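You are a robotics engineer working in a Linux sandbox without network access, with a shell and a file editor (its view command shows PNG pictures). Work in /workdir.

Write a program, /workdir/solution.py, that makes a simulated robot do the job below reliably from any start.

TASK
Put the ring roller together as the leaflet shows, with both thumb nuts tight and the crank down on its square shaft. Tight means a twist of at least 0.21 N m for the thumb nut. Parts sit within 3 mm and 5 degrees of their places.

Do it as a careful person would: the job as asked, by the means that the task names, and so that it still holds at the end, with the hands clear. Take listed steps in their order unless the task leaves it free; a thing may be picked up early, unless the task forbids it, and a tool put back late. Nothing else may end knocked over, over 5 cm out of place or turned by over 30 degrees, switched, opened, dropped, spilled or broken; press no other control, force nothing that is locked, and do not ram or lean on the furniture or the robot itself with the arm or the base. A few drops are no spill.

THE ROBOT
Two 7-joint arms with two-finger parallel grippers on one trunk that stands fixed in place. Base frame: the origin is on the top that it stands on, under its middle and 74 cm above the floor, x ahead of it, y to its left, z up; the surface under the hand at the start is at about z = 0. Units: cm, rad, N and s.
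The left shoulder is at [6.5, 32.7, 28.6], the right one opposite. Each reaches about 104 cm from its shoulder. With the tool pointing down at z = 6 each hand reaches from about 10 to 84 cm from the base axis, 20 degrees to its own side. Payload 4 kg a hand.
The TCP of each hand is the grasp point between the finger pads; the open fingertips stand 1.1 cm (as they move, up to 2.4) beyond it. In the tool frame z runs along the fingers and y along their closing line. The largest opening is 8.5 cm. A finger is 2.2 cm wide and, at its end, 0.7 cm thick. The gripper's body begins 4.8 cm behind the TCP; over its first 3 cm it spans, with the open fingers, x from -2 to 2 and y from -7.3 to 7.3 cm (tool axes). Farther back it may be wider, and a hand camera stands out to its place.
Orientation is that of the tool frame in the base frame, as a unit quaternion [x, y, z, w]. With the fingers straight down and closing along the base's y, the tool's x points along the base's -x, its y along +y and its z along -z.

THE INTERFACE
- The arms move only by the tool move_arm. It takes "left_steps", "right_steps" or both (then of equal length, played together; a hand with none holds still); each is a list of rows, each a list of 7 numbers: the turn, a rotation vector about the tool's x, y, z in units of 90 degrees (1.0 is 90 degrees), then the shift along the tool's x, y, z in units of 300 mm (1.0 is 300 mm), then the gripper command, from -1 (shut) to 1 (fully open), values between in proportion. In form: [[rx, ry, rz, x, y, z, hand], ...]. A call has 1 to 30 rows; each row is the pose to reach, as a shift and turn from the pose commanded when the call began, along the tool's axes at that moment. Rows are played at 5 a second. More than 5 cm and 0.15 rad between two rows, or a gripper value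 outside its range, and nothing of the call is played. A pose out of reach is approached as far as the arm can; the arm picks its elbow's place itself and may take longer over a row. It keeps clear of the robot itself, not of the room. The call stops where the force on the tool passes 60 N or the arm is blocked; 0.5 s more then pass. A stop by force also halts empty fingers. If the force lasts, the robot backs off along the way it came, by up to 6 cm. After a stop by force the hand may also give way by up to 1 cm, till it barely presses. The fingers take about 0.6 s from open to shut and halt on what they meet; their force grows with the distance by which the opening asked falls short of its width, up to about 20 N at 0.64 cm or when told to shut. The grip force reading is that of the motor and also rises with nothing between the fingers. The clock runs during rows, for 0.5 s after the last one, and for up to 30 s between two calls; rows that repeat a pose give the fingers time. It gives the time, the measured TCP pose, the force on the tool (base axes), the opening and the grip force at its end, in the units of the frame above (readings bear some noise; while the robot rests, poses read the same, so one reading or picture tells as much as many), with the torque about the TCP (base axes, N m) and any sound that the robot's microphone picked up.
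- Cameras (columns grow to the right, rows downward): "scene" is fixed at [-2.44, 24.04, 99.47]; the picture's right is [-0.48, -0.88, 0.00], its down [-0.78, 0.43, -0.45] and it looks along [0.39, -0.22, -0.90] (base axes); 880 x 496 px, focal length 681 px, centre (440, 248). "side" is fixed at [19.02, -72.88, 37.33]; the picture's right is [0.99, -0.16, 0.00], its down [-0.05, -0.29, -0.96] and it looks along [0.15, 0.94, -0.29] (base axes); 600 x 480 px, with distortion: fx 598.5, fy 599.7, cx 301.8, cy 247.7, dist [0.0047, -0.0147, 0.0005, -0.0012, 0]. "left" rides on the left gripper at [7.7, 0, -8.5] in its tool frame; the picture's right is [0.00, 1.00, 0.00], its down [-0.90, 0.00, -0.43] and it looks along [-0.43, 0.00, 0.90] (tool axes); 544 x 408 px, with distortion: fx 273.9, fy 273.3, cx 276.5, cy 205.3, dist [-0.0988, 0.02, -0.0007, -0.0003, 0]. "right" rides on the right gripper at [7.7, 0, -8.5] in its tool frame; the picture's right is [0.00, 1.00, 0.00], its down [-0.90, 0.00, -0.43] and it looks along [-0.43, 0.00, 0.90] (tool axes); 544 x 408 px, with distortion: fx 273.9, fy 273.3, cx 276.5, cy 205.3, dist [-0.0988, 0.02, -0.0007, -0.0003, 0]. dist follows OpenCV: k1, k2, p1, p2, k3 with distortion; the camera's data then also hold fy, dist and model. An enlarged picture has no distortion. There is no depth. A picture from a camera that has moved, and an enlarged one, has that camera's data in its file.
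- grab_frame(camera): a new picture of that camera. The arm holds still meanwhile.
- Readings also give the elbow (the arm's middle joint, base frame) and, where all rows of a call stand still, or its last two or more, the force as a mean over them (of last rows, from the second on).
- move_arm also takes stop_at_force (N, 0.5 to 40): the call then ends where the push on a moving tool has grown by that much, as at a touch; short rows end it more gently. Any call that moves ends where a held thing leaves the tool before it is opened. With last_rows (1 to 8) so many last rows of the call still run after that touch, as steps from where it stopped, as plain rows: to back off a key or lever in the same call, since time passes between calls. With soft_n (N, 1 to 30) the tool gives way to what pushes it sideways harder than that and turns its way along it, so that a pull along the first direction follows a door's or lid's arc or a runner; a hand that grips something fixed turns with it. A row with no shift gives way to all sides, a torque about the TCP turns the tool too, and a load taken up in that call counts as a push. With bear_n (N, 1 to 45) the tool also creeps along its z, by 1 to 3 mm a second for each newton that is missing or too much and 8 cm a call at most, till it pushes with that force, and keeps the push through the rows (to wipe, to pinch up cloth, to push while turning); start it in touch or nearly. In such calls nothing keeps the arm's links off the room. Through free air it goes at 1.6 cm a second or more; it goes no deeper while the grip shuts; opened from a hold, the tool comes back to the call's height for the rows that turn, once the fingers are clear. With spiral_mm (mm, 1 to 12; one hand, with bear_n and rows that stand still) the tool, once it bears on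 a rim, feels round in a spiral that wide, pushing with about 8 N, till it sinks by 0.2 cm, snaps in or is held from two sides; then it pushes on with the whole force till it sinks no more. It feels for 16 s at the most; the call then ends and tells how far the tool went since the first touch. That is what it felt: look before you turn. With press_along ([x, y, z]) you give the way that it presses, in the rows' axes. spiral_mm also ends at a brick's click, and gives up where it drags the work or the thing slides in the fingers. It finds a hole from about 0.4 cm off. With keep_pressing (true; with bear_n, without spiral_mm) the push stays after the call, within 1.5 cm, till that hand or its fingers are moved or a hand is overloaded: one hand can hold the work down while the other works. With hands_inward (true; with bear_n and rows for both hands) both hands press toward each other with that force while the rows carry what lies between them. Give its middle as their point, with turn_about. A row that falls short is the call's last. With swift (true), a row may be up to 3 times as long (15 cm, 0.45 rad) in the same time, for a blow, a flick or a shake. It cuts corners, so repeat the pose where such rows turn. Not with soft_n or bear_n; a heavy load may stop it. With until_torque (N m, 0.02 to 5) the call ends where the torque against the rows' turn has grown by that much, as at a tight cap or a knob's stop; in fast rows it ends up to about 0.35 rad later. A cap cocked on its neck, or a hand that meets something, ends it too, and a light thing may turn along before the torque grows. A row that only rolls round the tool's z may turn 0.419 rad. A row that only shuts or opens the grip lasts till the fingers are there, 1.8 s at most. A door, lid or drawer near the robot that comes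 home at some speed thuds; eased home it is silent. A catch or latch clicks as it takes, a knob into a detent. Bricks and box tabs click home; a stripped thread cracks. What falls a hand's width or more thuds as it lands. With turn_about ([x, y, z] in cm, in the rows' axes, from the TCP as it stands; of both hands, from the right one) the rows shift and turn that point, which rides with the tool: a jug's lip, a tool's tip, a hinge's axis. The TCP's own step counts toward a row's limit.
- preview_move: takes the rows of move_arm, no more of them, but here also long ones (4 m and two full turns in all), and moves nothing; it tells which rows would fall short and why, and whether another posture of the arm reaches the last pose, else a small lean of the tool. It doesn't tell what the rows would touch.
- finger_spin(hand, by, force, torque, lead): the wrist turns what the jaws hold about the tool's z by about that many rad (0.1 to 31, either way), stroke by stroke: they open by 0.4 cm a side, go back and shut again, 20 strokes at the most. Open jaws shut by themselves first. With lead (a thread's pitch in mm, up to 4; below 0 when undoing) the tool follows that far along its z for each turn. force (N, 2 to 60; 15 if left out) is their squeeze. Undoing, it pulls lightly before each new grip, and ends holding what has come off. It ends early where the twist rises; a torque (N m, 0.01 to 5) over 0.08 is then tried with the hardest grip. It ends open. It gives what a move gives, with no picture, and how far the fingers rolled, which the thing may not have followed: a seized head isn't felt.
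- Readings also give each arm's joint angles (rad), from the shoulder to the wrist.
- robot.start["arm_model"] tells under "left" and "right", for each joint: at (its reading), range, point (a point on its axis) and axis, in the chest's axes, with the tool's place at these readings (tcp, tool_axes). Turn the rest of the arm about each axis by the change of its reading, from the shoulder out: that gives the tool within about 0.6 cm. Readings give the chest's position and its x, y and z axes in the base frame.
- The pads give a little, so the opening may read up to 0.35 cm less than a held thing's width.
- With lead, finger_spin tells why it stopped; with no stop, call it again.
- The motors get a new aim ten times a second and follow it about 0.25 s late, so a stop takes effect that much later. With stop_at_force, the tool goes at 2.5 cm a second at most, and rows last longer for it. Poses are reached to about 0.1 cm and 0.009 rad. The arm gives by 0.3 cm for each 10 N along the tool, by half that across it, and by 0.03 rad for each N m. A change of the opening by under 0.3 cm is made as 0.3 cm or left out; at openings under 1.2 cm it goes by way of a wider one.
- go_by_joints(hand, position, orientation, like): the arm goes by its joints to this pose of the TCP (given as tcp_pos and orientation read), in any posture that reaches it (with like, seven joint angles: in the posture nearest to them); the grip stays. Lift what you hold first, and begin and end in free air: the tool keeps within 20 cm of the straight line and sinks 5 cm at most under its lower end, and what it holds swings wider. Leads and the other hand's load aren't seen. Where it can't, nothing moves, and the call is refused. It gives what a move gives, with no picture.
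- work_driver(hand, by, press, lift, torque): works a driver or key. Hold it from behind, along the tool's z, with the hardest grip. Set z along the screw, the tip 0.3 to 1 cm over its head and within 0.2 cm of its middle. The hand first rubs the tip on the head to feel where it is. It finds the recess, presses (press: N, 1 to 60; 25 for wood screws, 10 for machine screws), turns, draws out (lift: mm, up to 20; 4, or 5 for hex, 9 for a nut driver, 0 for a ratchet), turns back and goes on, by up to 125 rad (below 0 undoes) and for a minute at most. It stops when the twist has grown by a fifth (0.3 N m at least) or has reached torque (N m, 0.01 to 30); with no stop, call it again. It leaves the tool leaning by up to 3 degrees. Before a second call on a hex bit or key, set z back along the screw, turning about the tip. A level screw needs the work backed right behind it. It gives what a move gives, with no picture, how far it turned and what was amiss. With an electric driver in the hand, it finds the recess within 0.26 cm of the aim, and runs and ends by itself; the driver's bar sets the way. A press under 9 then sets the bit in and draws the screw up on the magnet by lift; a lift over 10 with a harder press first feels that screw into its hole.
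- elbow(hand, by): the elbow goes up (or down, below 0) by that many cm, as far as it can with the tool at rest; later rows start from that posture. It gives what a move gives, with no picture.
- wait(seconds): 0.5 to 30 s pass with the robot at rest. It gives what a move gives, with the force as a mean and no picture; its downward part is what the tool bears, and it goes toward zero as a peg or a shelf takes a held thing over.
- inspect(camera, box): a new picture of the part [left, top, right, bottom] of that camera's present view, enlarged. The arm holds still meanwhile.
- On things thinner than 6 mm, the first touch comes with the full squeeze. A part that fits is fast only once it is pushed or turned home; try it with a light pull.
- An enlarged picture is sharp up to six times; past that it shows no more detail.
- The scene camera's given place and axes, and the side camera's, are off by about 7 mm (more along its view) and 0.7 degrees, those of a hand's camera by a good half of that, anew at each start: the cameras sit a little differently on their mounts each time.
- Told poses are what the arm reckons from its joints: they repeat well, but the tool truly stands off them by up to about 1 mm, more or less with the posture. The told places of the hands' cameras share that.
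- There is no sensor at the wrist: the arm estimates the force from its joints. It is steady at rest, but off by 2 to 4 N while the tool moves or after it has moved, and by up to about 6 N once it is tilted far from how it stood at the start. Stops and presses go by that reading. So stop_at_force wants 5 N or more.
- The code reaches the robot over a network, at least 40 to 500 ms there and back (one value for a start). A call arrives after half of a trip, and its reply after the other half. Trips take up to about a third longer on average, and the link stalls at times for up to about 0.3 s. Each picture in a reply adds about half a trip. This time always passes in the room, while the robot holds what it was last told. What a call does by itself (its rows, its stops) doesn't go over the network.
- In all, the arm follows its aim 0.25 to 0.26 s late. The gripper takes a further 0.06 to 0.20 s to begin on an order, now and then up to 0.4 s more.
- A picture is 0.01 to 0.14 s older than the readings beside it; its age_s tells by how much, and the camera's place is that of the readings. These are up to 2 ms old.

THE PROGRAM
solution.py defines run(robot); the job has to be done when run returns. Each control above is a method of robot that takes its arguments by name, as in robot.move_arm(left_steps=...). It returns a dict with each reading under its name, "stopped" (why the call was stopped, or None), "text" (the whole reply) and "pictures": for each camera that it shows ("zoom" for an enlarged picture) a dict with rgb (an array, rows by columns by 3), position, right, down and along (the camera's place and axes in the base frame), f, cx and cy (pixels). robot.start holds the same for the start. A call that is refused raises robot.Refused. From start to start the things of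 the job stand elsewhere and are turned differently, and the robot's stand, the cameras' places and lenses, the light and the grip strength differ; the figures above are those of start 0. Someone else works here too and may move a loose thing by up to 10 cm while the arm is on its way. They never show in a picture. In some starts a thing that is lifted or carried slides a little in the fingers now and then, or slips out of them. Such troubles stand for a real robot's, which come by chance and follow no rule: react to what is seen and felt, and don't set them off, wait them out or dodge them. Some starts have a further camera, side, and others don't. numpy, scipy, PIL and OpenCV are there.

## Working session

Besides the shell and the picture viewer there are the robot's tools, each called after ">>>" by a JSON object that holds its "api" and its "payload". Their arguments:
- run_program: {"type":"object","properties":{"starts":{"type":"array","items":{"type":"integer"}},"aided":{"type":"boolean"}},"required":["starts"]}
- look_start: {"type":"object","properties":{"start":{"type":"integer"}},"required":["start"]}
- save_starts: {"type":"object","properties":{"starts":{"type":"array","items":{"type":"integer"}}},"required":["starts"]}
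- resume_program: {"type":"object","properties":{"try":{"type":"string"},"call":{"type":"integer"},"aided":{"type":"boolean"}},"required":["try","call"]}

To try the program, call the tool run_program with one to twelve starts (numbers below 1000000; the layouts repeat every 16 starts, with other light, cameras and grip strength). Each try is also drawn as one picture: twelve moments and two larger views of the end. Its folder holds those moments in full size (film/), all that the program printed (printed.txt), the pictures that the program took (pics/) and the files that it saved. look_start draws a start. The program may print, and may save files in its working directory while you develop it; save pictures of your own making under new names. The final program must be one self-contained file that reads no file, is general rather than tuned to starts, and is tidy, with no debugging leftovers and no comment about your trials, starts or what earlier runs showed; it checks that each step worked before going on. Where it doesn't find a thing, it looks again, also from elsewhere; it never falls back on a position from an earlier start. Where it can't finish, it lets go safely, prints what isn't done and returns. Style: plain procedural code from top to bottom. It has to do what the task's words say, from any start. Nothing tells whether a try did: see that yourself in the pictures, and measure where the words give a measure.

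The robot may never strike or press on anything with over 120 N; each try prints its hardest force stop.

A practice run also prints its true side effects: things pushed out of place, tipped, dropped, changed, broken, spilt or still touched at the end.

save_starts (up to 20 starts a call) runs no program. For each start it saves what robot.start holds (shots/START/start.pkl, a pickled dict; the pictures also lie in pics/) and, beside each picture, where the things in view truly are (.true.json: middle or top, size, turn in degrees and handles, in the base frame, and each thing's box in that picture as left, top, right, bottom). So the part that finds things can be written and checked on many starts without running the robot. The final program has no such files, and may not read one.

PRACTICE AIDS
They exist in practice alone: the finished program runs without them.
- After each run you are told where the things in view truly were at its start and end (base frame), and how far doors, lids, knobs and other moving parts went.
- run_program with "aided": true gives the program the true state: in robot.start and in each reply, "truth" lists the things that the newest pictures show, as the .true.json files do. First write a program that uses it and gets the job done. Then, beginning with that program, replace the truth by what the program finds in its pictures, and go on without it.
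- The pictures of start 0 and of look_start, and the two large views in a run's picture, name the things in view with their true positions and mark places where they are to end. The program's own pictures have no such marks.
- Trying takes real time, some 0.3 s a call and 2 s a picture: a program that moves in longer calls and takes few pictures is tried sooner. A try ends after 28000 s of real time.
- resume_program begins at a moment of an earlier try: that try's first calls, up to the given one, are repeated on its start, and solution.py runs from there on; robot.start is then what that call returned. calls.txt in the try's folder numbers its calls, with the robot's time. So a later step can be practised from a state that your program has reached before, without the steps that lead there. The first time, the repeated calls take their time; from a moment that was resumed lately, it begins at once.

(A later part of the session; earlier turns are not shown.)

```bash
cd /workdir; cat src/70_survey.py src/80_plan.py
```

```text
# ---------------------------------------------------------------- looking round

def without(things, *left_out):
    return [thing for thing in things if not any(thing is other for other in left_out)]


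def loose(world, name):
    return [thing for thing in world["things"] if thing["kind"] == name and not thing["seated"]]


def seated(world, name):
    return next(thing for thing in world["things"] if thing["kind"] == name and thing["seated"])


def notice(world, view, target=None):
    """Brings what is known up to date with a view: measures things anew, forgets those gone, adds new ones."""
    for thing in [thing for thing in world["things"] if thing["kind"] in KINDS and not thing["seated"]]:
        others = without(world["things"], thing)
        before = sighting(view, thing["kind"], thing["place"], others)
        if before["share"] < 0.5:
            continue
        there = paint_match(view, thing["shape"], thing["place"], in_line(view, thing["shape"], thing["place"], others)) > 0.35
        sharper = before["scale"] * before["share"] > 1.2 * thing["scale"] * thing["share"]
        if thing is not target and there and not sharper:
            continue
        seen = settle(view, thing["kind"], thing["place"], others)
        if seen["quality"] > (0.58 if thing is target else FOUND):
            thing.update(seen)
        elif before["share"] > 0.7 or thing is target:
            world["things"] = others
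    world["things"] += search(view, SMALL_PAINTS, world["things"])


def scan(world, camera, paints):
    """Looks at all this camera sees, and then closely at each patch of these paints that nothing explains."""
    whole = look(world, camera)
    world["things"] = [thing for thing in world["things"] if thing["seated"] or thing["kind"] not in PARTS
                       or sighting(whole, thing["kind"], thing["place"], without(world["things"], thing))["share"] < 0.7
                       or paint_match(whole, thing["shape"], thing["place"], without(world["things"], thing)) > 0.15]
    looked = []
    for paint in paints:
        for _ in range(7):
            if not any(missing(world, name) for name, kind in KINDS.items() if kind["paint"] == paint):
                break
            points = [on_level(whole, box[:2] + box[2:] / 2, 1.5) for box in patches(whole, paint, world["things"])]
            points = [point for point in points if all(norm(point - earlier) > 4 for earlier in looked)]
            if not points:
                break
            looked.append(min(points, key=lambda point: norm(point - world["plate"][:3, 3])))
            notice(world, look(world, camera, looked[-1], 11))


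def missing(world, name):
    sure = [thing for thing in world["things"] if thing["kind"] == name and (thing["seated"] or thing["quality"] > 0.56)]
    return len(sure) < KINDS[name]["count"]


def viewpoints(world, hand, target, distance):
    """Costs and tool places, free of all things, from which the hand's camera looks down on the target."""
    places = []
    for degrees, lean in product(range(0, 360, 15), (0, 20, -20)):
        tool = turn("z", degrees) @ DOWN @ turn("y", lean)
        camera = tool @ world["mount"][hand]
        places.append(pose(target - carried(camera, (0, -0.15 * distance, distance))) @ tool)
    heights, = height_map(world["things"], [3.0], feet(world))
    costs = strain(world, hand, places) + np.array([tilt(place @ DOWN) / 15 for place in places])
    return [(cost, place) for cost, place in zip(costs, places) if cost < np.inf and sunk(heights, place, hand_points(OPEN)) < -3]


def effort(world, hand, places):
    """A cost for getting this hand to these places from where the arms are."""
    change = np.abs(joints(world, hand, places) - joints(world, hand, tool_place(world, hand)))
    return 0.2 * change.max(1) + 0.1 * change[:, 0] + 0.5 * world["parked"][hand]


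def look_from_above(world, target, distance):
    """Takes the handier camera over the target; returns its hand, or None."""
    options = [(cost + effort(world, hand, place)[0], hand, place)
               for hand in HANDS for cost, place in viewpoints(world, hand, target, distance)]
    if not options:
        return None
    _, hand, place = min(options, key=lambda option: option[0])
    set_grip(world, hand, OPEN)
    travel(world, hand, place)
    return hand


SEARCH_POINTS = tuple(np.array([x, y, 0.0]) for x, y in ((20, -45), (18, 0), (20, 45), (42, 35), (42, -35), (10, -16), (10, 16),
                                                        (45, 0), (40, 62), (40, -62)))


def survey(world, names):
    """Looks for the things of these kinds, from the mast and then with the hands, until all are known."""
    for point in (None,) + SEARCH_POINTS:
        paints = [paint for paint in SMALL_PAINTS if any(KINDS[name]["paint"] == paint and missing(world, name) for name in names)]
        if not paints:
            return
        if point is None:
            park_both(world)
            scan(world, "scene", SMALL_PAINTS)
        else:
            hand = look_from_above(world, point, 42)
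            if hand:
                scan(world, hand, paints)


def find_bench(world):
    """Finds the leaflet and, roughly, the base plate."""
    views = [look(world, "scene")]
    for point in SEARCH_POINTS:
        world["things"] = [find_leaflet(views)]
        plates = search(views[-1], ["green"], world["things"])
        if plates:
            plate = best_of(plates)
            world["things"].append(dict(plate, seated=True))
            world["plate"] = pose((*plate["place"][:2, 3], 0)) @ turn("z", heading(plate["place"]))
            return True
        hand = look_from_above(world, point, 48)
        views += [look(world, hand)] if hand else []
    return False


def plate_in(world, view, spread):
    others = without(world["things"], seated(world, "plate"))
    return measure(view, "plate", world["plate"], spread, others, (FROM_AFAR, BY_EDGES))


def calibrate(world):
    """Measures the plate from two sides with each hand, and so its place and how each camera really sits."""
    shots = []
    for hand in sorted(HANDS, key=lambda hand: -norm(world["shoulder"][hand] - world["plate"][:3, 3])):
        options = viewpoints(world, hand, world["plate"][:3, 3], 33)
        pairs = [(first_cost + second_cost + effort(world, hand, first)[0] + 2 * first[:3, 0] @ second[:3, 0], first, second)
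                 for (first_cost, first), (second_cost, second) in product(options, options)]
        for place in min(pairs, key=lambda pair: pair[0])[1:] if pairs else ():
            travel(world, hand, place)
            view = look(world, hand, world["plate"][:3, 3], 13.5)
            plate = plate_in(world, view, (0.02, 0.02, 0.1, 2, 2, 0.6))
            if plate["quality"] > FOUND:
                shots.append((hand, view["told"], inv(view["place"]) @ plate["place"]))

    def unpack(values):
        return pose((*values[:2], 0)) @ turn("z", values[2]), dict(zip(HANDS, (twist(values[3:9]), twist(values[9:]))))

    def misfit(values):
        plate, errors = unpack(values)
        gaps = [untwist(inv(plate) @ told @ errors[hand] @ seen) / np.repeat([0.002, 0.04], 3) for hand, told, seen in shots]
        return np.concatenate(gaps + [values[3:] / np.tile(np.repeat([0.008, 0.4], 3), 2)])

    if len(shots) < 2:
        return False
    start = np.r_[world["plate"][:2, 3], heading(world["plate"]), np.zeros(12)]
    world["plate"], errors = unpack(least_squares(misfit, start).x)
    world["mount_error"].update(errors)
    park_both(world)
    view = look(world, "scene", world["plate"][:3, 3], 15)
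    plate = plate_in(world, view, (0.008, 0.008, 0.02, 2, 2, 1.5))
    shift = world["plate"] @ inv(plate["place"]) if plate["quality"] > FOUND else pose()
    world["mount_error"]["scene"] = inv(view["told"]) @ shift @ view["told"]
    leaflet, plate = world["things"]
    leaflet["place"], plate["place"] = shift @ leaflet["place"], world["plate"]
    return True


def wake(robot):
    """What is known at the start."""
    start = robot.start
    world = dict(robot=robot, reading=start, things=[], held=None, balked=[], parked=dict.fromkeys(HANDS, False),
                 grip=dict.fromkeys(HANDS, 1.0), lens={}, mount={}, mount_error={}, table_colour={})
    chest = pose(start["chest position"], np.transpose(start["chest axes"]))
    world["shoulder"] = {hand: carried(chest, (*start["arm_model"][hand]["point"][0][:2], 0)) for hand in HANDS}
    for camera, picture in start["pictures"].items():
        carrier = tool_place(world, camera) if camera in HANDS else pose()
        world["lens"][camera], world["mount_error"][camera] = lens_of(picture), pose()
        world["mount"][camera] = inv(carrier) @ camera_place(picture)
    return world


def clear_view(world):
    """Lifts both hands above all things and swings them out to the sides."""
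    for hand in HANDS:
        lift(world, hand)
        park(world, hand)


# ---------------------------------------------------------------- choosing a grasp

ALL_ROUND = tuple(range(0, 360, 15))
HOVER = pose((0, 0, -7))
LETTING_GO = 0.9
ROOMS = (dict(margin=1.2, slack=2.0, cost=0.0), dict(margin=0.6, slack=1.4, cost=0.7), dict(margin=0.2, slack=0.9, cost=2.0))


def grips(point, width, reach, yaws, pitches, cost=0.0, roll=0):
    """Grasps with the pads' middle line on this point of a part and the fingertips that far beyond it."""
    tip = pose((0, 0, reach - fingertip(width)))
    return [dict(tool=pose(point) @ turn("x", roll) @ turn("z", yaw) @ DOWN @ turn("y", pitch) @ tip, width=width, cost=cost)
            for yaw, pitch in product(yaws, pitches)]


def upper_side(thing):
    """For a round part that lies on its side, the direction about its axis that points up; else None."""
    up = thing["place"][2, :3]
    return np.degrees(np.arctan2(up[1], up[0])) if thing["kind"] in ROUND_PARTS and abs(up[2]) < 0.95 else None


def grasps_for(thing):
    """The ways of holding a part: the tool's place in the part's frame, the width held, and a cost."""
    name, side = thing["kind"], upper_side(thing)
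    if name == "bridge":
        return (grips((3, 0, 0.5), 3.2, 0.35, (0, 180), [0]) + grips((4.2, 0, 0.5), 3.2, 0.35, (0, 180), [0], 2)
                + grips((3.6, 0, 0.7), 3.2, 0.15, (0, 180), (-20, 20), 2)
                + [grasp for y in (-3, 3) for grasp in grips((0, y, 0.5), 3.0, 0.35, (90, 270), [0], 4)])
    if name == "crank":
        return ([grasp for x, reach, yaw in product((3, 4, 5, 6, 7), (1.2, 0.7, 0.4), (0, 180))
                 for grasp in grips((x, 0, 2.8), 1.75, reach, [yaw], range(-30, 31, 15), abs(x - 4.5) / 2 + 1.2 - reach + yaw / 120)]
                + [grasp for x, roll in product((3, 4.5, 6), (-90, 90))
                   for grasp in grips((x, 0, 2.8), 0.76, 0.7, (0, 180), (-20, 0, 20), 1 + abs(x - 4.5) / 2, roll)]
                + [grasp for reach in (1.2, 0.35)
                   for grasp in grips((10.05, 0, 6), 2.28, reach, (90, 270), (-60, -45, -30, 30, 45, 60), 6.2 - reach)])
    if side is not None:
        yaws, pitches = (side, side + 180), range(-135, 136, 15)
    else:
        yaws, pitches = ALL_ROUND, (-15, 0, 15, 30, 45) if tilt(thing["place"]) < 90 else (-150, -135, 180)
    width, holds = dict(bush=(2.0, [(2.1, 1.3, 0), (2.1, 0.35, 2)]), roller=(5.0, [(1.5, 1.3, 0), (1.5, 0.8, 0.5)]),
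                        drive=(5.0, [(3.3, 1.3, 0), (3.3, 0.7, 0.3)]), nut=(3.0, [(0.95, 0.75, 0), (1.1, 0.25, 1)]))[name]
    return [grasp for height, reach, cost in holds for grasp in grips((0, 0, height), width, reach, yaws, pitches, cost)]


def room_maps(world, things):
    return height_map(things, [room["margin"] for room in ROOMS], feet(world))


def room_at(maps, place, width, widest):
    """A cost for how little room the hand has at this place, and the opening that it has room for."""
    for heights, room in zip(maps, ROOMS):
        opened = min(width + min(room["slack"], widest), OPEN)
        if all(sunk(heights, place, hand_points(each)) < -0.08 for each in (opened, width + 0.5)):
            return room["cost"], opened
    return np.inf, None


def hardship(world, hand, places):
    """A cost for having the tool at and over these places: strain, lean, and likeness to places it has failed to reach."""
    costs = np.max([strain(world, hand, each) for each in (places, places @ HOVER, raised(places, 9))], axis=0)
    lean = np.degrees(np.arccos(np.clip(-places[:, 2, 2], -1, 1)))
    costs += lean / 22 + 5 * ramp(lean, 50, 80)
    for failed in (place for which, place in world["balked"] if which == hand):
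        costs += 15 * ramp(-norm((places - failed)[:, :3] * (2, 2, 2, 0.1), axis=(1, 2)), -2.5, 0)
    return costs


def best_plan(world, thing, grasps, goals, hands=HANDS):
    """The cheapest hand, grasp and goal for taking a part to one of the goals (cost, place), or None."""
    tools = np.array([grasp["tool"] for grasp in grasps]).reshape(-1, 4, 4)
    starts, ends = thing["place"] @ tools, np.array([place for _, place in goals]).reshape(1, -1, 4, 4) @ tools[:, None]
    rows, columns = np.nonzero((starts[:, 2, 2, None] < -0.3) & (ends[..., 2, 2] < -0.3))
    if not len(rows):
        return None
    ends, costs = ends[rows, columns], []
    for hand in hands:
        taking = hardship(world, hand, starts) + effort(world, hand, starts) + [grasp["cost"] for grasp in grasps]
        carrying = 0.3 * np.abs(joints(world, hand, ends) - joints(world, hand, starts)[rows]).max(1)
        costs.append(taking[rows] + carrying + hardship(world, hand, ends) + np.array([cost for cost, _ in goals])[columns])
    costs, maps = np.array(costs), room_maps(world, without(world["things"], thing))
    best, least, rooms = None, np.inf, {}
    for side, k in zip(*np.unravel_index(np.argsort(costs, axis=None), costs.shape)):
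        if costs[side, k] >= least:
            break
        row, grasp = rows[k], grasps[rows[k]]
        if row not in rooms:
            rooms[row] = (0, OPEN) if thing is world["held"] else room_at(maps, starts[row], grasp["width"], OPEN)
            if rooms[row][1] and touches(thing["shape"], carried(grasp["tool"], hand_points(rooms[row][1])), 0.3):
                rooms[row] = (0 if thing is world["held"] else np.inf), None
        cost = costs[side, k] + rooms[row][0]
        if cost < least:
            cost += room_at(maps, ends[k], grasp["width"], LETTING_GO)[0]
        if cost < least:
            least = cost
            best = dict(cost=cost, hand=hands[side], grasp=grasp["tool"], width=grasp["width"], opening=rooms[row][1],
                        goal=goals[columns[k]][1])
    return best


def stretch(world, hand, spots):
    """A cost for spots too near this hand's shoulder, or too far from it, for the tool to stand upright there."""
    distance = norm(spots - world["shoulder"][hand][:2], axis=-1)
    return 8 * (ramp(-distance, -31, -24) + ramp(distance, 62, 72))


def stance_costs(world, thing, stance, moves):
    """A cost for leaving a part in this stance after each of these moves, higher the harder it then is to stand it up."""
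    if tilt(stance) < 45:
        return np.zeros(len(moves))
    maps, costs = room_maps(world, without(world["things"], thing)), [np.full(len(moves), 20)]
    for grasp in grasps_for(dict(thing, place=stance)):
        if max(grasp["tool"][2, 2], (stance @ grasp["tool"])[2, 2]) < -0.65:
            tools = moves @ stance @ grasp["tool"]
            rooms = [room_at(maps, tool, grasp["width"], OPEN)[0] for tool in tools]
            costs += [hardship(world, hand, tools) + rooms for hand in HANDS]
    return 15 + np.min(costs, axis=0)


def free_goals(world, thing):
    """Goals for setting a part down, upright if it can be, on bare table among the other things."""
    name = thing["kind"]
    heights, = height_map(without(world["things"], thing), [thing["shape"]["radius"] + 2.5], feet(world))
    bounds = ConvexHull([middle_of(other)[:2] for other in world["things"] if other["kind"] != "leaflet"]
                        + list(carried(world["plate"], ring(21, 0))[:, :2])).equations
    spots = np.array(list(product(range(14, 54, 2), range(-60, 61, 2))))
    spots = spots[((spots @ bounds[:, :2].T + bounds[:, 2]).max(1) < 2) & (pick_pixels(heights, (spots - MAP_CORNER) / MAP_CELL) == 0)]
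    space = np.min([norm(spots - foot, axis=1) for foot in feet(world)], axis=0)
    onward = np.min([stretch(world, hand, spots) + stretch(world, hand, carried(world["plate"], (-3, 0, 0))[:2]) for hand in HANDS], axis=0)
    costs = norm(spots - middle_of(thing)[:2], axis=1) / 25 + onward + 3 * ramp(-space, -20, -10) + 3 * ramp(spots[:, 0], 42, 56)
    moves = []
    while len(spots) and len(moves) < 48:
        spot = spots[costs.argmin()]
        moves += [(costs.min(), pose((*spot, 0)) @ turn("z", yaw)) for yaw in ALL_ROUND[::2]]
        far = norm(spots - spot, axis=1) > 10
        spots, costs = spots[far], costs[far]
    if not moves:
        return []
    costs, moves = map(np.array, zip(*moves))
    stances = [stance @ turn("z", -(upper_side(thing) or 0)) for stance, _ in KINDS[name]["stances"]]
    stances = [(0, stance) for stance in stances[:1] + (stances[2:4] if name == "crank" else stances[1:2])]
    stances.append((12, resting(name, pose(rotation=thing["place"][:3, :3]))))
    return [goal for extra, stance in stances
            for goal in zip(extra + costs + stance_costs(world, thing, stance, moves), moves @ stance)]


def covers(thing, shape, place):
    """Whether a thing stands over any of this shape at this place."""
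    heights, = height_map([thing], [0.2])
    return sunk(heights, place, shape["marks"][:, :3]) > 0.3
```

```bash
cd /workdir; cat src/90_steps.py
```

```text
# ---------------------------------------------------------------- handling parts

AS_TAKEN = (0.01, 0.015, 0.015, 0.15, 0.08, 0.12)
PIVOTED = (0.02, 0.2, 0.04, 0.8, 0.1, 0.8)
WRENCHED = (0.15, 0.2, 0.15, 1.0, 0.15, 1.0)


def known(world, thing):
    return any(thing is other for other in world["things"])


def reach_for(world, thing, plan):
    """Takes the open hand to where it hovers over its grasp on a part; False if it doesn't get there."""
    hand, tool = plan["hand"], thing["place"] @ plan["grasp"]
    set_grip(world, hand, plan["opening"])
    if travel(world, hand, tool @ HOVER):
        return True
    world["balked"].append((hand, tool))
    return False


def close_on(world, thing, plan):
    """Goes in on a part from where the hand hovers and grips it; False, with the hand drawn back, if it isn't there."""
    hand, tool = plan["hand"], thing["place"] @ plan["grasp"]
    set_grip(world, hand, plan["opening"])
    if move(world, hand, [tool @ HOVER, tool], stop_at_force=12):
        grip(world, hand, 0)
        if abs(opening(world, hand) - plan["width"] + 0.1) < 0.4:
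            world["things"], world["held"] = without(world["things"], thing), dict(thing, **plan)
            return True
        grip(world, hand, plan["opening"])
    else:
        world["balked"].append((hand, tool))
    move(world, hand, [tool_place(world, hand) @ HOVER], 3)
    return False


def pick(world, thing, planner):
    """Takes hold of a part as the planner says, after a close look at it."""
    plan = planner(thing)
    for _ in range(4):
        if not plan:
            return False
        hand, hover = plan["hand"], thing["place"] @ plan["grasp"] @ HOVER
        if not reach_for(world, thing, plan):
            plan = planner(thing)
            continue
        notice(world, look(world, hand, middle_of(thing), thing["shape"]["radius"] + 3), thing)
        if not known(world, thing):
            notice(world, look(world, hand))
            return False
        plan = planner(thing)
        if plan and plan["hand"] == hand:
            change = untwist(inv(hover) @ thing["place"] @ plan["grasp"] @ HOVER)
            if norm(change[:3]) < 0.3 and norm(change[3:]) < 2.5:
                return close_on(world, thing, plan)
    return False


def still_held(world):
    """Whether the fingers, given time to shut, still have the part between them."""
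    held = world["held"]
    grip(world, held["hand"], 0)
    if opening(world, held["hand"]) < 0.5 * held["width"]:
        let_go(world)
    return world["held"] is not None


def held_place(world):
    return tool_place(world, world["held"]["hand"]) @ inv(world["held"]["grasp"])


def measure_held(world):
    """Measures anew how the part sits in the fingers; False if it can't be made out."""
    held = world["held"]
    hand, name, shape = held["hand"], held["kind"], held["shape"]
    tool = tool_place(world, hand)
    view = look(world, hand, carried(held_place(world), shape["middle"]), shape["radius"] + 0.8)

    def tried(degrees, spread, stages):
        place = tool @ pose((0, 0, 1.5)) @ turn("y", degrees) @ pose((0, 0, -1.5)) @ inv(held["grasp"])
        return sighting(view, name, fit(view, shape, place, spread, stages, world["things"], tool[:3, :3]), world["things"])

    seen = tried(0, AS_TAKEN, FINE)
    for spread, degrees in product((PIVOTED, WRENCHED), (0, -20, 20, -45, 45)):
        slid = best_of([tried(degrees, spread, way + FINE[1:]) for way in (BY_PAINT, BY_EDGES)])
        seen = slid if slid["quality"] > seen["quality"] + 0.04 else seen
        if seen["quality"] > 0.68:
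            break
    if seen["quality"] > FOUND:
        held["grasp"] = inv(seen["place"]) @ tool
    held["place"] = held_place(world)
    return seen["quality"] > FOUND


def carry(world, place):
    """Takes the held part over the things to a place in free air; False if it doesn't get there."""
    held = world["held"]
    if travel(world, held["hand"], place @ held["grasp"]):
        return True
    if still_held(world):
        world["balked"].append((held["hand"], place @ held["grasp"]))
    return False


def let_go(world):
    held, world["held"] = world["held"], None
    grip(world, held["hand"], opening(world, held["hand"]) + LETTING_GO + 0.1)
    move(world, held["hand"], [tool_place(world, held["hand"]) @ HOVER], 3)


def set_down(world):
    """Puts the held part on a free piece of the table."""
    for _ in range(3):
        held = world["held"]
        if not held:
            return
        held["place"] = held_place(world)
        grasp = dict(tool=held["grasp"], width=held["width"], cost=0)
        plan = best_plan(world, held, [grasp], free_goals(world, held), [held["hand"]])
        if plan and carry(world, raised(plan["goal"], 3)):
            measure_held(world)
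            move(world, held["hand"], [raised(plan["goal"], 2) @ held["grasp"]], stop_at_force=8)
            break
    if world["held"]:
        height = carried(held_place(world), held["shape"]["corners"])[:, 2].min()
        move(world, held["hand"], [raised(tool_place(world, held["hand"]), -height)], stop_at_force=8)
        thing = dict(held, place=held_place(world))
        let_go(world)
        world["things"].append(thing)
        notice(world, look(world, held["hand"], middle_of(thing), thing["shape"]["radius"] + 4), thing)


def set_aside(world, thing):
    """Moves a part to where it is out of the way and easy to take; False if no hand can."""
    def planner(thing):
        return best_plan(world, thing, grasps_for(thing), free_goals(world, thing))

    if not planner(thing):
        return False
    if pick(world, thing, planner):
        set_down(world)
    return True


# ---------------------------------------------------------------- putting it together

STEPS = ([("bush", pose((*at, PLATE_TOP))) for at in POSTS] + [("roller", pose((*at, 2.3))) for at in POSTS]
         + [("drive", pose((*SHAFT, 0.5))), ("bridge", pose((-3, 0, 5.5)))] + [("nut", pose((*at, 6.5))) for at in POSTS]
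         + [("crank", pose((*SHAFT, 6.55)) @ turn("z", -90))])
ENTRY = dict(bush=5.45, roller=5.15, drive=1.5, bridge=3.9, nut=0.95, crank=2.9)
CRANK_SAG = pose((0, 0, 0.5)) @ turn("y", 3.5) @ pose((0, 0, -0.5))
THREAD_LEAD = 0.15
STROKE = 3.8
TORQUES = (0.33, 0.33, 0.3, 0.27, 0.25)


def seat_goals(world, name, seat):
    """The places at which a part would be on its seat, with a cost for those that leave the crank to be turned."""
    place = world["plate"] @ seat
    if name == "bridge":
        return [(0, place)]
    if name == "crank":
        square = (heading(inv(place) @ seated(world, "drive")["place"]) + 45) % 90 - 45
        return [(3 * (yaw != 0), place @ turn("z", square + yaw)) for yaw in (0, 90, 180, 270)]
    return [(1.5 * (name == "drive" and yaw % 90 != 0), place @ turn("z", yaw)) for yaw in ALL_ROUND]


def read_square(world, crank):
    """Finds out how the drive roller's square stands: from the crank if that is on it, else by a look."""
    drive = seated(world, "drive")
    seen, top = crank, carried(drive["place"], (0, 0, 8))
    if offset(drive["place"], crank["place"])[0] > 1:
        hand = look_from_above(world, top, 22) or "scene"
        seen = measure(look(world, hand, top, 3), "drive", drive["place"], (0.005, 0.005, 0.5, 0.3, 0.3, 0.1),
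                       without(world["things"], drive), [FINE])
    if seen["quality"] > FOUND:
        drive["place"] = drive["place"] @ turn("z", heading(inv(drive["place"]) @ seen["place"]))


def plate_shift(world, hand, part):
    """How far the plate seems off its place to this hand's camera, which is how far the arm is off here."""
    view = look(world, hand)
    others = without(world["things"], seated(world, "plate"), part) + [part]
    place = fit(view, SHAPES["plate"], world["plate"], (0.0003, 0.0003, 0.001, 0.1, 0.1, 0.01), FINE, others)
    return place @ inv(world["plate"]) if sighting(view, "plate", place, others)["quality"] > FOUND else pose()


def offset(goal, place):
    """How far a part is beside its goal, how far above it, and by how many degrees it leans."""
    error = inv(goal) @ place
    return norm(error[:2, 3]), error[2, 3], tilt(error)


def lower_onto_seat(world):
    """Lines the held part up over its seat and lowers it till it is down, or a nut till it is on its stud."""
    held = world["held"]
    hand, name = held["hand"], held["kind"]
    entry, rest = ENTRY[name], ENTRY[name] * (name == "nut")
    for _ in range(3):
        if not carry(world, raised(held["goal"], entry + 2)) or not measure_held(world):
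            return False
        goal = held["seat"] = plate_shift(world, hand, held) @ held["goal"]
        tool = goal @ held["grasp"]
        if room_at(room_maps(world, world["things"]), raised(tool, rest + 0.1), held["width"], LETTING_GO)[1] is None:
            return False
        move(world, hand, [raised(tool, entry + 0.4)], stop_at_force=10)
        move(world, hand, [raised(tool, rest - 0.1)], stop_at_force=10)
        for feeling in (False, True):
            if feeling:
                now = tool_place(world, hand)
                move(world, hand, [now], bear_n=15, spiral_mm=3, press_along=(-now[2, :3]).tolist())
            if not still_held(world):
                return False
            measure_held(world)
            beside, above, lean = offset(goal, held["place"])
            if beside < 0.3 and above < rest + 0.22 and lean < 4:
                return True
            if beside > 0.4 or lean > 6 or name in ("nut", "crank"):
                break
        move(world, hand, [raised(tool_place(world, hand), max(entry + 1.5 - above, 1))], 2)
    return False


def stroke(world, hand, angle, advance=0.0):
    """Rolls the tool about its own axis by this many rad while it advances that far along it."""
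    shares = np.linspace(0, 1, int(abs(angle) / 0.41) + 2)[1:]
    rows = [[0, 0, share * angle / (np.pi / 2), 0, 0, share * advance / 30, world["grip"][hand]] for share in shares]
    world["reading"] = world["robot"].move_arm(**{hand + "_steps": rows})


def wind_wrist(world, hand, roll):
    stroke(world, hand, roll - joints(world, hand, tool_place(world, hand))[0, 5])


def run_down(world):
    """Turns the nut that was just set on its stud most of the way down, in long strokes; False if it is gone."""
    nut = world["held"]
    hand, wide = nut["hand"], nut["width"] + LETTING_GO
    grip(world, hand, wide)
    upright = turn("z", heading(tool_place(world, hand) @ DOWN)) @ DOWN
    move(world, hand, [pose(carried(nut["seat"], (0, 0, ENTRY["nut"] + 2.45))) @ upright])
    for _ in range(9):
        wind_wrist(world, hand, -STROKE / 2)
        grip(world, hand, 0)
        if abs(opening(world, hand) - nut["width"]) > 0.4:
            return False
        stroke(world, hand, STROKE, STROKE * THREAD_LEAD / (2 * np.pi))
        grip(world, hand, wide)
    wind_wrist(world, hand, -0.5)
    return True


def tighten(world):
    """Turns the nut between the fingers till it is tight, asking for less twist each time that they only slip."""
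    for torque in TORQUES:
        world["reading"] = world["robot"].finger_spin(hand=world["held"]["hand"], by=13, lead=10 * THREAD_LEAD, torque=torque)
        if "rose to the torque" in (world["reading"]["stopped"] or ""):
            return True
    return False


def confirm(world, part):
    """Looks, if need be from two places, whether a part that was let go sits at its goal; notes it as seated or loose."""
    hand, name, shape, others = part["hand"], part["kind"], part["shape"], world["things"]
    sag = CRANK_SAG if name == "crank" else pose()
    part["place"], world["things"] = part["goal"], others + [part]
    for again in (False, True):
        if again:
            hand = look_from_above(world, middle_of(part), 28) or hand
        goal = plate_shift(world, hand, part) @ part["goal"]
        view = look(world, hand, middle_of(part), shape["radius"] + 1)
        seen = measure(view, name, goal @ sag, (0.02, 0.02, 0.3, 0.1, 0.1, 0.6), others, (FINE, BY_EDGES, BY_PAINT))
        beside, above, lean = offset(goal, seen["place"] @ inv(sag))
        if seen["quality"] > FOUND and beside < 0.3 and above < 0.28 and lean < 4:
            part.update(seen, place=part["goal"] @ turn("z", heading(inv(goal) @ seen["place"])), seated=True)
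            return True
    part.update(seen)
    if seen["quality"] < 0.6:
        notice(world, view, part)
    return False


def fit_part(world, name, seat):
    """Finds a part of this kind, frees it, and puts it on the seat; False if that can't be done."""
    def planner(thing):
        grasps = [grasp for grasp in grasps_for(thing) if name != "nut" or grasp["tool"][2, 2] < -0.999]
        lying_crank = name == "crank" and tilt(thing["place"]) > 45
        return None if lying_crank else best_plan(world, thing, grasps, seat_goals(world, name, seat))

    goal = world["plate"] @ seat
    for _ in range(12):
        survey(world, [name])
        if not loose(world, name):
            return False
        thing = max(loose(world, name), key=lambda thing: thing["quality"] + covers(thing, thing["shape"], goal))
        if name == "crank":
            read_square(world, thing)
        others = sorted((other for kind in PARTS for other in without(loose(world, kind), thing)),
                        key=lambda other: norm(middle_of(other) - middle_of(thing)))
        in_the_way = [other for other in others if covers(other, thing["shape"], goal)
                      or middle_of(other)[2] > middle_of(thing)[2] and covers(other, thing["shape"], thing["place"])]
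        if in_the_way or not planner(thing):
            if not any(set_aside(world, other) for other in in_the_way or [thing] + others[:2]):
                return False
        elif pick(world, thing, planner):
            part = world["held"]
            threaded = name == "nut" and offset(goal, part["place"])[0] < 0.3
            tight = name != "nut"
            if threaded or lower_onto_seat(world):
                tight = tight or (threaded or run_down(world)) and tighten(world)
                let_go(world)
            elif world["held"]:
                set_down(world)
                continue
            if confirm(world, part):
                world["undone"] += [] if tight else ["tighten a nut"]
                return True
    return False


def turn_crank(world):
    """Swings the seated crank round to where the leaflet shows it; False if that can't be done."""
    def angle_left():
        return heading(inv(seated(world, "crank")["place"]) @ world["plate"] @ STEPS[-1][1])

    for attempt in range(6):
        crank, angle = seated(world, "crank"), np.clip(angle_left(), -90, 90)
        arc = [crank["place"] @ turn("z", degrees) for degrees in np.linspace(0, angle, 13)]
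        plan = best_plan(world, crank, [grasp for grasp in grasps_for(crank) if grasp["tool"][2, 2] < -0.8], [(0, arc[-1])])
        if not plan or abs(angle) < 1.5 + 0.5 * attempt:
            break
        if reach_for(world, crank, plan) and close_on(world, crank, plan):
            part = world["held"]
            move(world, plan["hand"], [place @ plan["grasp"] for place in arc], stop_at_force=15)
            part["goal"] = crank["place"] @ turn("z", heading(inv(crank["place"]) @ held_place(world)))
            let_go(world)
            if not confirm(world, part) and not fit_part(world, *STEPS[-1]):
                world["undone"].insert(0, "fit a crank")
                return False
    return abs(angle_left()) < 5


def assemble(world):
    """Does the job step by step, and strikes each step off the list of what is undone."""
    clear_view(world)
    if not (find_bench(world) and calibrate(world)):
        return
    world["undone"].pop(0)
    survey(world, KINDS)
    for name, seat in STEPS:
        if not fit_part(world, name, seat):
            return
        world["undone"].pop(0)
    if turn_crank(world):
        world["undone"].pop(0)


def run(robot):
    world = wake(robot)
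    world["undone"] = ["find the base plate"] + ["fit a " + name for name, _ in STEPS] + ["turn the crank as shown"]
    for stage in (assemble, set_down, park_both):
        try:
            stage(world)
        except robot.Refused as refusal:
            print("The robot refused a call:", refusal)
    print("Not done: " + ", ".join(world["undone"]) if world["undone"] else "The ring roller is put together.")
```

View /workdir/start0/pics/000_scene.png

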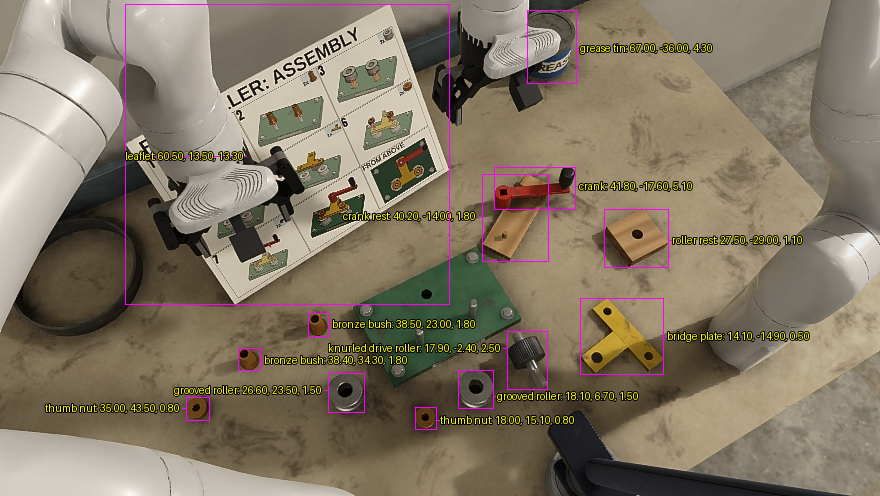

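```bash
cd /workdir; cat dev/hook.py; cat dev/odd; cat dev/lg; ls; ls runs 2>/dev/null | tail -20
```

```text
# ======================= DEV HOOK =======================
import pickle as _pk, time as _tm, sys as _sys, traceback as _tb
np.set_printoptions(suppress=True, linewidth=220, precision=2)
_LOG = []
_W = {}
def dlog(*a):
    line = '[%6.1f] ' % _W.get('clock', 0) + ' '.join(str(x) for x in a)
    _LOG.append(line)
    open('log.txt', 'a').write(line + '\n')
class _Rec:
    def __init__(self, robot):
        self._r = robot; self.start = robot.start; self.Refused = robot.Refused; self.n = 0
        self.f = open('rec.pkl', 'wb'); self._save('start', {}, robot.start)
    def _save(self, name, kw, r):
        r = dict(r)
        if 'pictures' in r:
            r['pictures'] = {c: dict(p, rgb=cv2.imencode('.png', p['rgb'])[1]) for c, p in r['pictures'].items()}
        _pk.dump((name, kw, r), self.f); self.f.flush()
    def __getattr__(self, name):
        def call(**kw):
            try:
                r = getattr(self._r, name)(**kw)
            except self.Refused as e:
                dlog('REFUSED', name, e); self._save(name, kw, dict(refused=str(e))); raise
            self.n += 1
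            if r.get('stopped'): r['text'] = r['text'].replace(r['stopped'], '')
            self._save(name, kw, r)
            _W['clock'] = r.get('clock', _W.get('clock', 0)); _W['truth'] = r.get('truth') or _W.get('truth')
            extra = [l for l in r['text'].split('\n') if l.strip() and not l.startswith(('left_', 'right_', 'chest', 'clock')) and 'joints allow a turn' not in l]
            h = 'left' if 'left_steps' in kw or kw.get('hand') == 'left' else 'right'
            if name == 'inspect':
                dlog('#%d' % self.n, 'inspect', kw)
            elif h + '_tcp_pos' in r:
                dlog('#%d' % self.n, name, h, len(kw.get(h + '_steps', [])), {k: v for k, v in kw.items() if 'steps' not in k} or '', 'p', r[h + '_tcp_pos'], 'w', r[h + '_gripper_width'],
                     'F', r[h + '_force'], 'Mz', r[h + '_moment'][2], 'q', np.round(r[h + '_joint angles'], 1), (r['stopped'] or '')[:90], ' | '.join(extra)[:500])
            else:
                dlog('#%d' % self.n, name, ' | '.join(extra)[:400])
            return r
        return call
def _brief(t):
    return '%s%s t%.0f h%.0f q%.2f s%.2f' % (t['kind'], middle_of(t), tilt(t['place']), heading(t['place']), t['quality'], t.get('share', 0))
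def _state(world):
    return {k: v for k, v in world.items() if k != 'robot'}
def _slim(x):
    if isinstance(x, dict): return {k: _slim(v) for k, v in x.items() if k not in ('shape', 'robot', 'pictures')}
    if isinstance(x, list): return [_slim(v) for v in x]
    return x
def _fat(x):
    if isinstance(x, dict):
        x = {k: _fat(v) for k, v in x.items()}
        if 'kind' in x: x['shape'] = SHAPES[x['kind']]
    if isinstance(x, list): return [_fat(v) for v in x]
    return x
def _trace(name, after=None):
    f = globals()[name]
    def g(*a, **k):
        t0 = _tm.process_time(); r = f(*a, **k)
        dlog('  <' + name + '>', 'cpu %.1f' % (_tm.process_time() - t0), after(r, *a, **k) if after else r)
        return r
    globals()[name] = g
_wake = wake
def wake(robot):
    _W['world'] = _wake(_Rec(robot)); return _W['world']
_trace('search', lambda r, *a: [_brief(t) for t in r])
_se = settle
def settle(*a):
    r = _se(*a)
    if r['quality'] > .4 and r['share'] > .3 or _sys._getframe(1).f_code.co_name == 'notice': dlog('  <settle>', _sys._getframe(1).f_code.co_name, _brief(r))
    return r
_trace('find_leaflet', lambda r, *a: _brief(r))
_trace('calibrate', lambda r, w: (r, w['plate'][:3, 3], heading(w['plate']), {c: untwist(e) * (57, 57, 57, 1, 1, 1) for c, e in w['mount_error'].items()}))
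_trace('survey', lambda r, w, n: [_brief(t) for t in w['things'] if t['kind'] in n])
_trace('best_plan', lambda p, w, t, *a: p and '%s %s c%.1f open%.1f w%.1f g%s tilt %.0f/%.0f goal%s t%.0f h%.0f' % (t['kind'], p['hand'], p['cost'], p['opening'] or 0, p['width'], p['grasp'][:3, 3],
       tilt(t['place'] @ p['grasp'] @ DOWN), tilt(p['goal'] @ p['grasp'] @ DOWN), p['goal'][:3, 3], tilt(p['goal']), heading(p['goal'])))
_trace('plate_shift', lambda r, w, *a: untwist(inv(w['plate']) @ r @ w['plate']) * (57, 57, 57, 1, 1, 1))
_trace('offset', lambda r, g, p: (np.array(r), (inv(g) @ p)[:2, 3], 'h %.1f' % heading(inv(g) @ p)))
_trace('confirm', lambda r, w, p: (r, _brief(p)))
for _n in ('pick', 'close_on', 'lower_onto_seat', 'set_aside', 'set_down', 'run_down', 'tighten', 'turn_crank'): _trace(_n)
_trace('read_square', lambda r, w, c: heading(inv(w['plate']) @ seated(w, 'drive')['place']))
_rd, _ti = run_down, tighten
def run_down(world):
    if not _W['cfg'].get('quick'): return _rd(world)
    n = world['held']; stroke(world, n['hand'], 1.2, .03); n['goal'] = raised(n['goal'], .83); return True
def tighten(world):
    return bool(_W['cfg'].get('quick')) or _ti(world)
_mh = measure_held
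def measure_held(world):
    g = world['held']['grasp']; _W['sight'] = []; r = _mh(world)
    dlog('  <measure_held>', r, 'change in tool frame', untwist(inv(world['held']['grasp']) @ g) * (57, 57, 57, 1, 1, 1), np.array(_W['sight'])); return r
_si = sighting
def sighting(*a):
    r = _si(*a); _W.setdefault('sight', []).append(r['quality']); return r
_fp = fit_part
def fit_part(world, name, seat):
    k = next(i for i, (n, s) in enumerate(STEPS) if s is seat)
    if k < _W.get('skip', 0): return True
    if k >= _W.get('until', 99): return False
    n = world['robot'].n
    _pk.dump((k, _slim(world)), open('w_%d.pkl' % n, 'wb'))
    dlog('=== STEP', k, name, 'after call', n); print('step', k, name, 'call', n, 'clock', _W.get('clock'))
    return _fp(world, name, seat)
_run = run
def run(robot):
    import json as _js, os as _os
    cfg = _js.load(open('/workdir/dev/cfg.json')) if _os.path.exists('/workdir/dev/cfg.json') else {}
    _W['until'] = cfg.get('until', 99); _W['cfg'] = cfg; t0 = _tm.time()
    if robot.start.get('clock') != 0:
        k, w = _pk.load(open('/workdir/runs/' + cfg['resume'], 'rb')); w = _fat(w); w['robot'] = _Rec(robot); _W['world'] = w; _W['skip'] = k
        w['robot'].n = int(cfg['resume'].split('_')[-1][:-4])
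        globals().update(wake=lambda r: w, clear_view=lambda w: 0, find_bench=lambda w: 1, calibrate=lambda w: 1)
    try:
        _run(robot)
    finally:
        _pk.dump(_slim(_W['world']), open('world.pkl', 'wb')); print('clock', _W.get('clock'), 'real %.0f' % (_tm.time() - t0))
#!/bin/bash
# odd RUN..: the unusual lines of the logs
for r in "$@"; do echo "=========== $r"; dev/lg $r '#1 ' '' 400 | grep -E 'False|STOP|stopped|out of reach|go_by|REFUSED|set_aside|spiral|None$|STEP|finger_spin|thud|sound|crack|click' | grep -v '<set_down>' | sed -e 's/=== STEP \([0-9]\) \([a-z]*\).*/S\1 \2/' -e 's/ w [0-9.]* F / F /' | cut -c1-${W:-190}; done
#!/bin/bash
# lg RUN from-pattern [to-pattern] [width]: log without settle lines
sed -n "/$2/,/${3:-NEVERMATCH}/p" /workdir/runs/$1/log.txt | grep -v -e '<settle>' -e 'inspect {' -e '<search> cpu [0-9.]* \[\]' | sed -e 's/move_arm/mv/; s/stopped in row \([0-9]*\) ([a-z]* hand): /STOP\1 /; s/the force on the tool changed by as much as was asked.*/touch/; s/cpu [0-9.]* //; s/stop_at_force/saf/; s/, .press_along.: [^}]*//' | cut -c1-${4:-200}
dev
mont.py
pics
runs
shots
solution.py
src
start0
truth_table.py
v
008_start14
008_start5
009_start2
009_start8
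010_start8
011_start2
011_start8
012_start0
012_start12
012_start13
012_start5
013_start0
014_start64
014_start70
014_start77
014_start78
015_start65
015_start71
015_start75
015_start79
```

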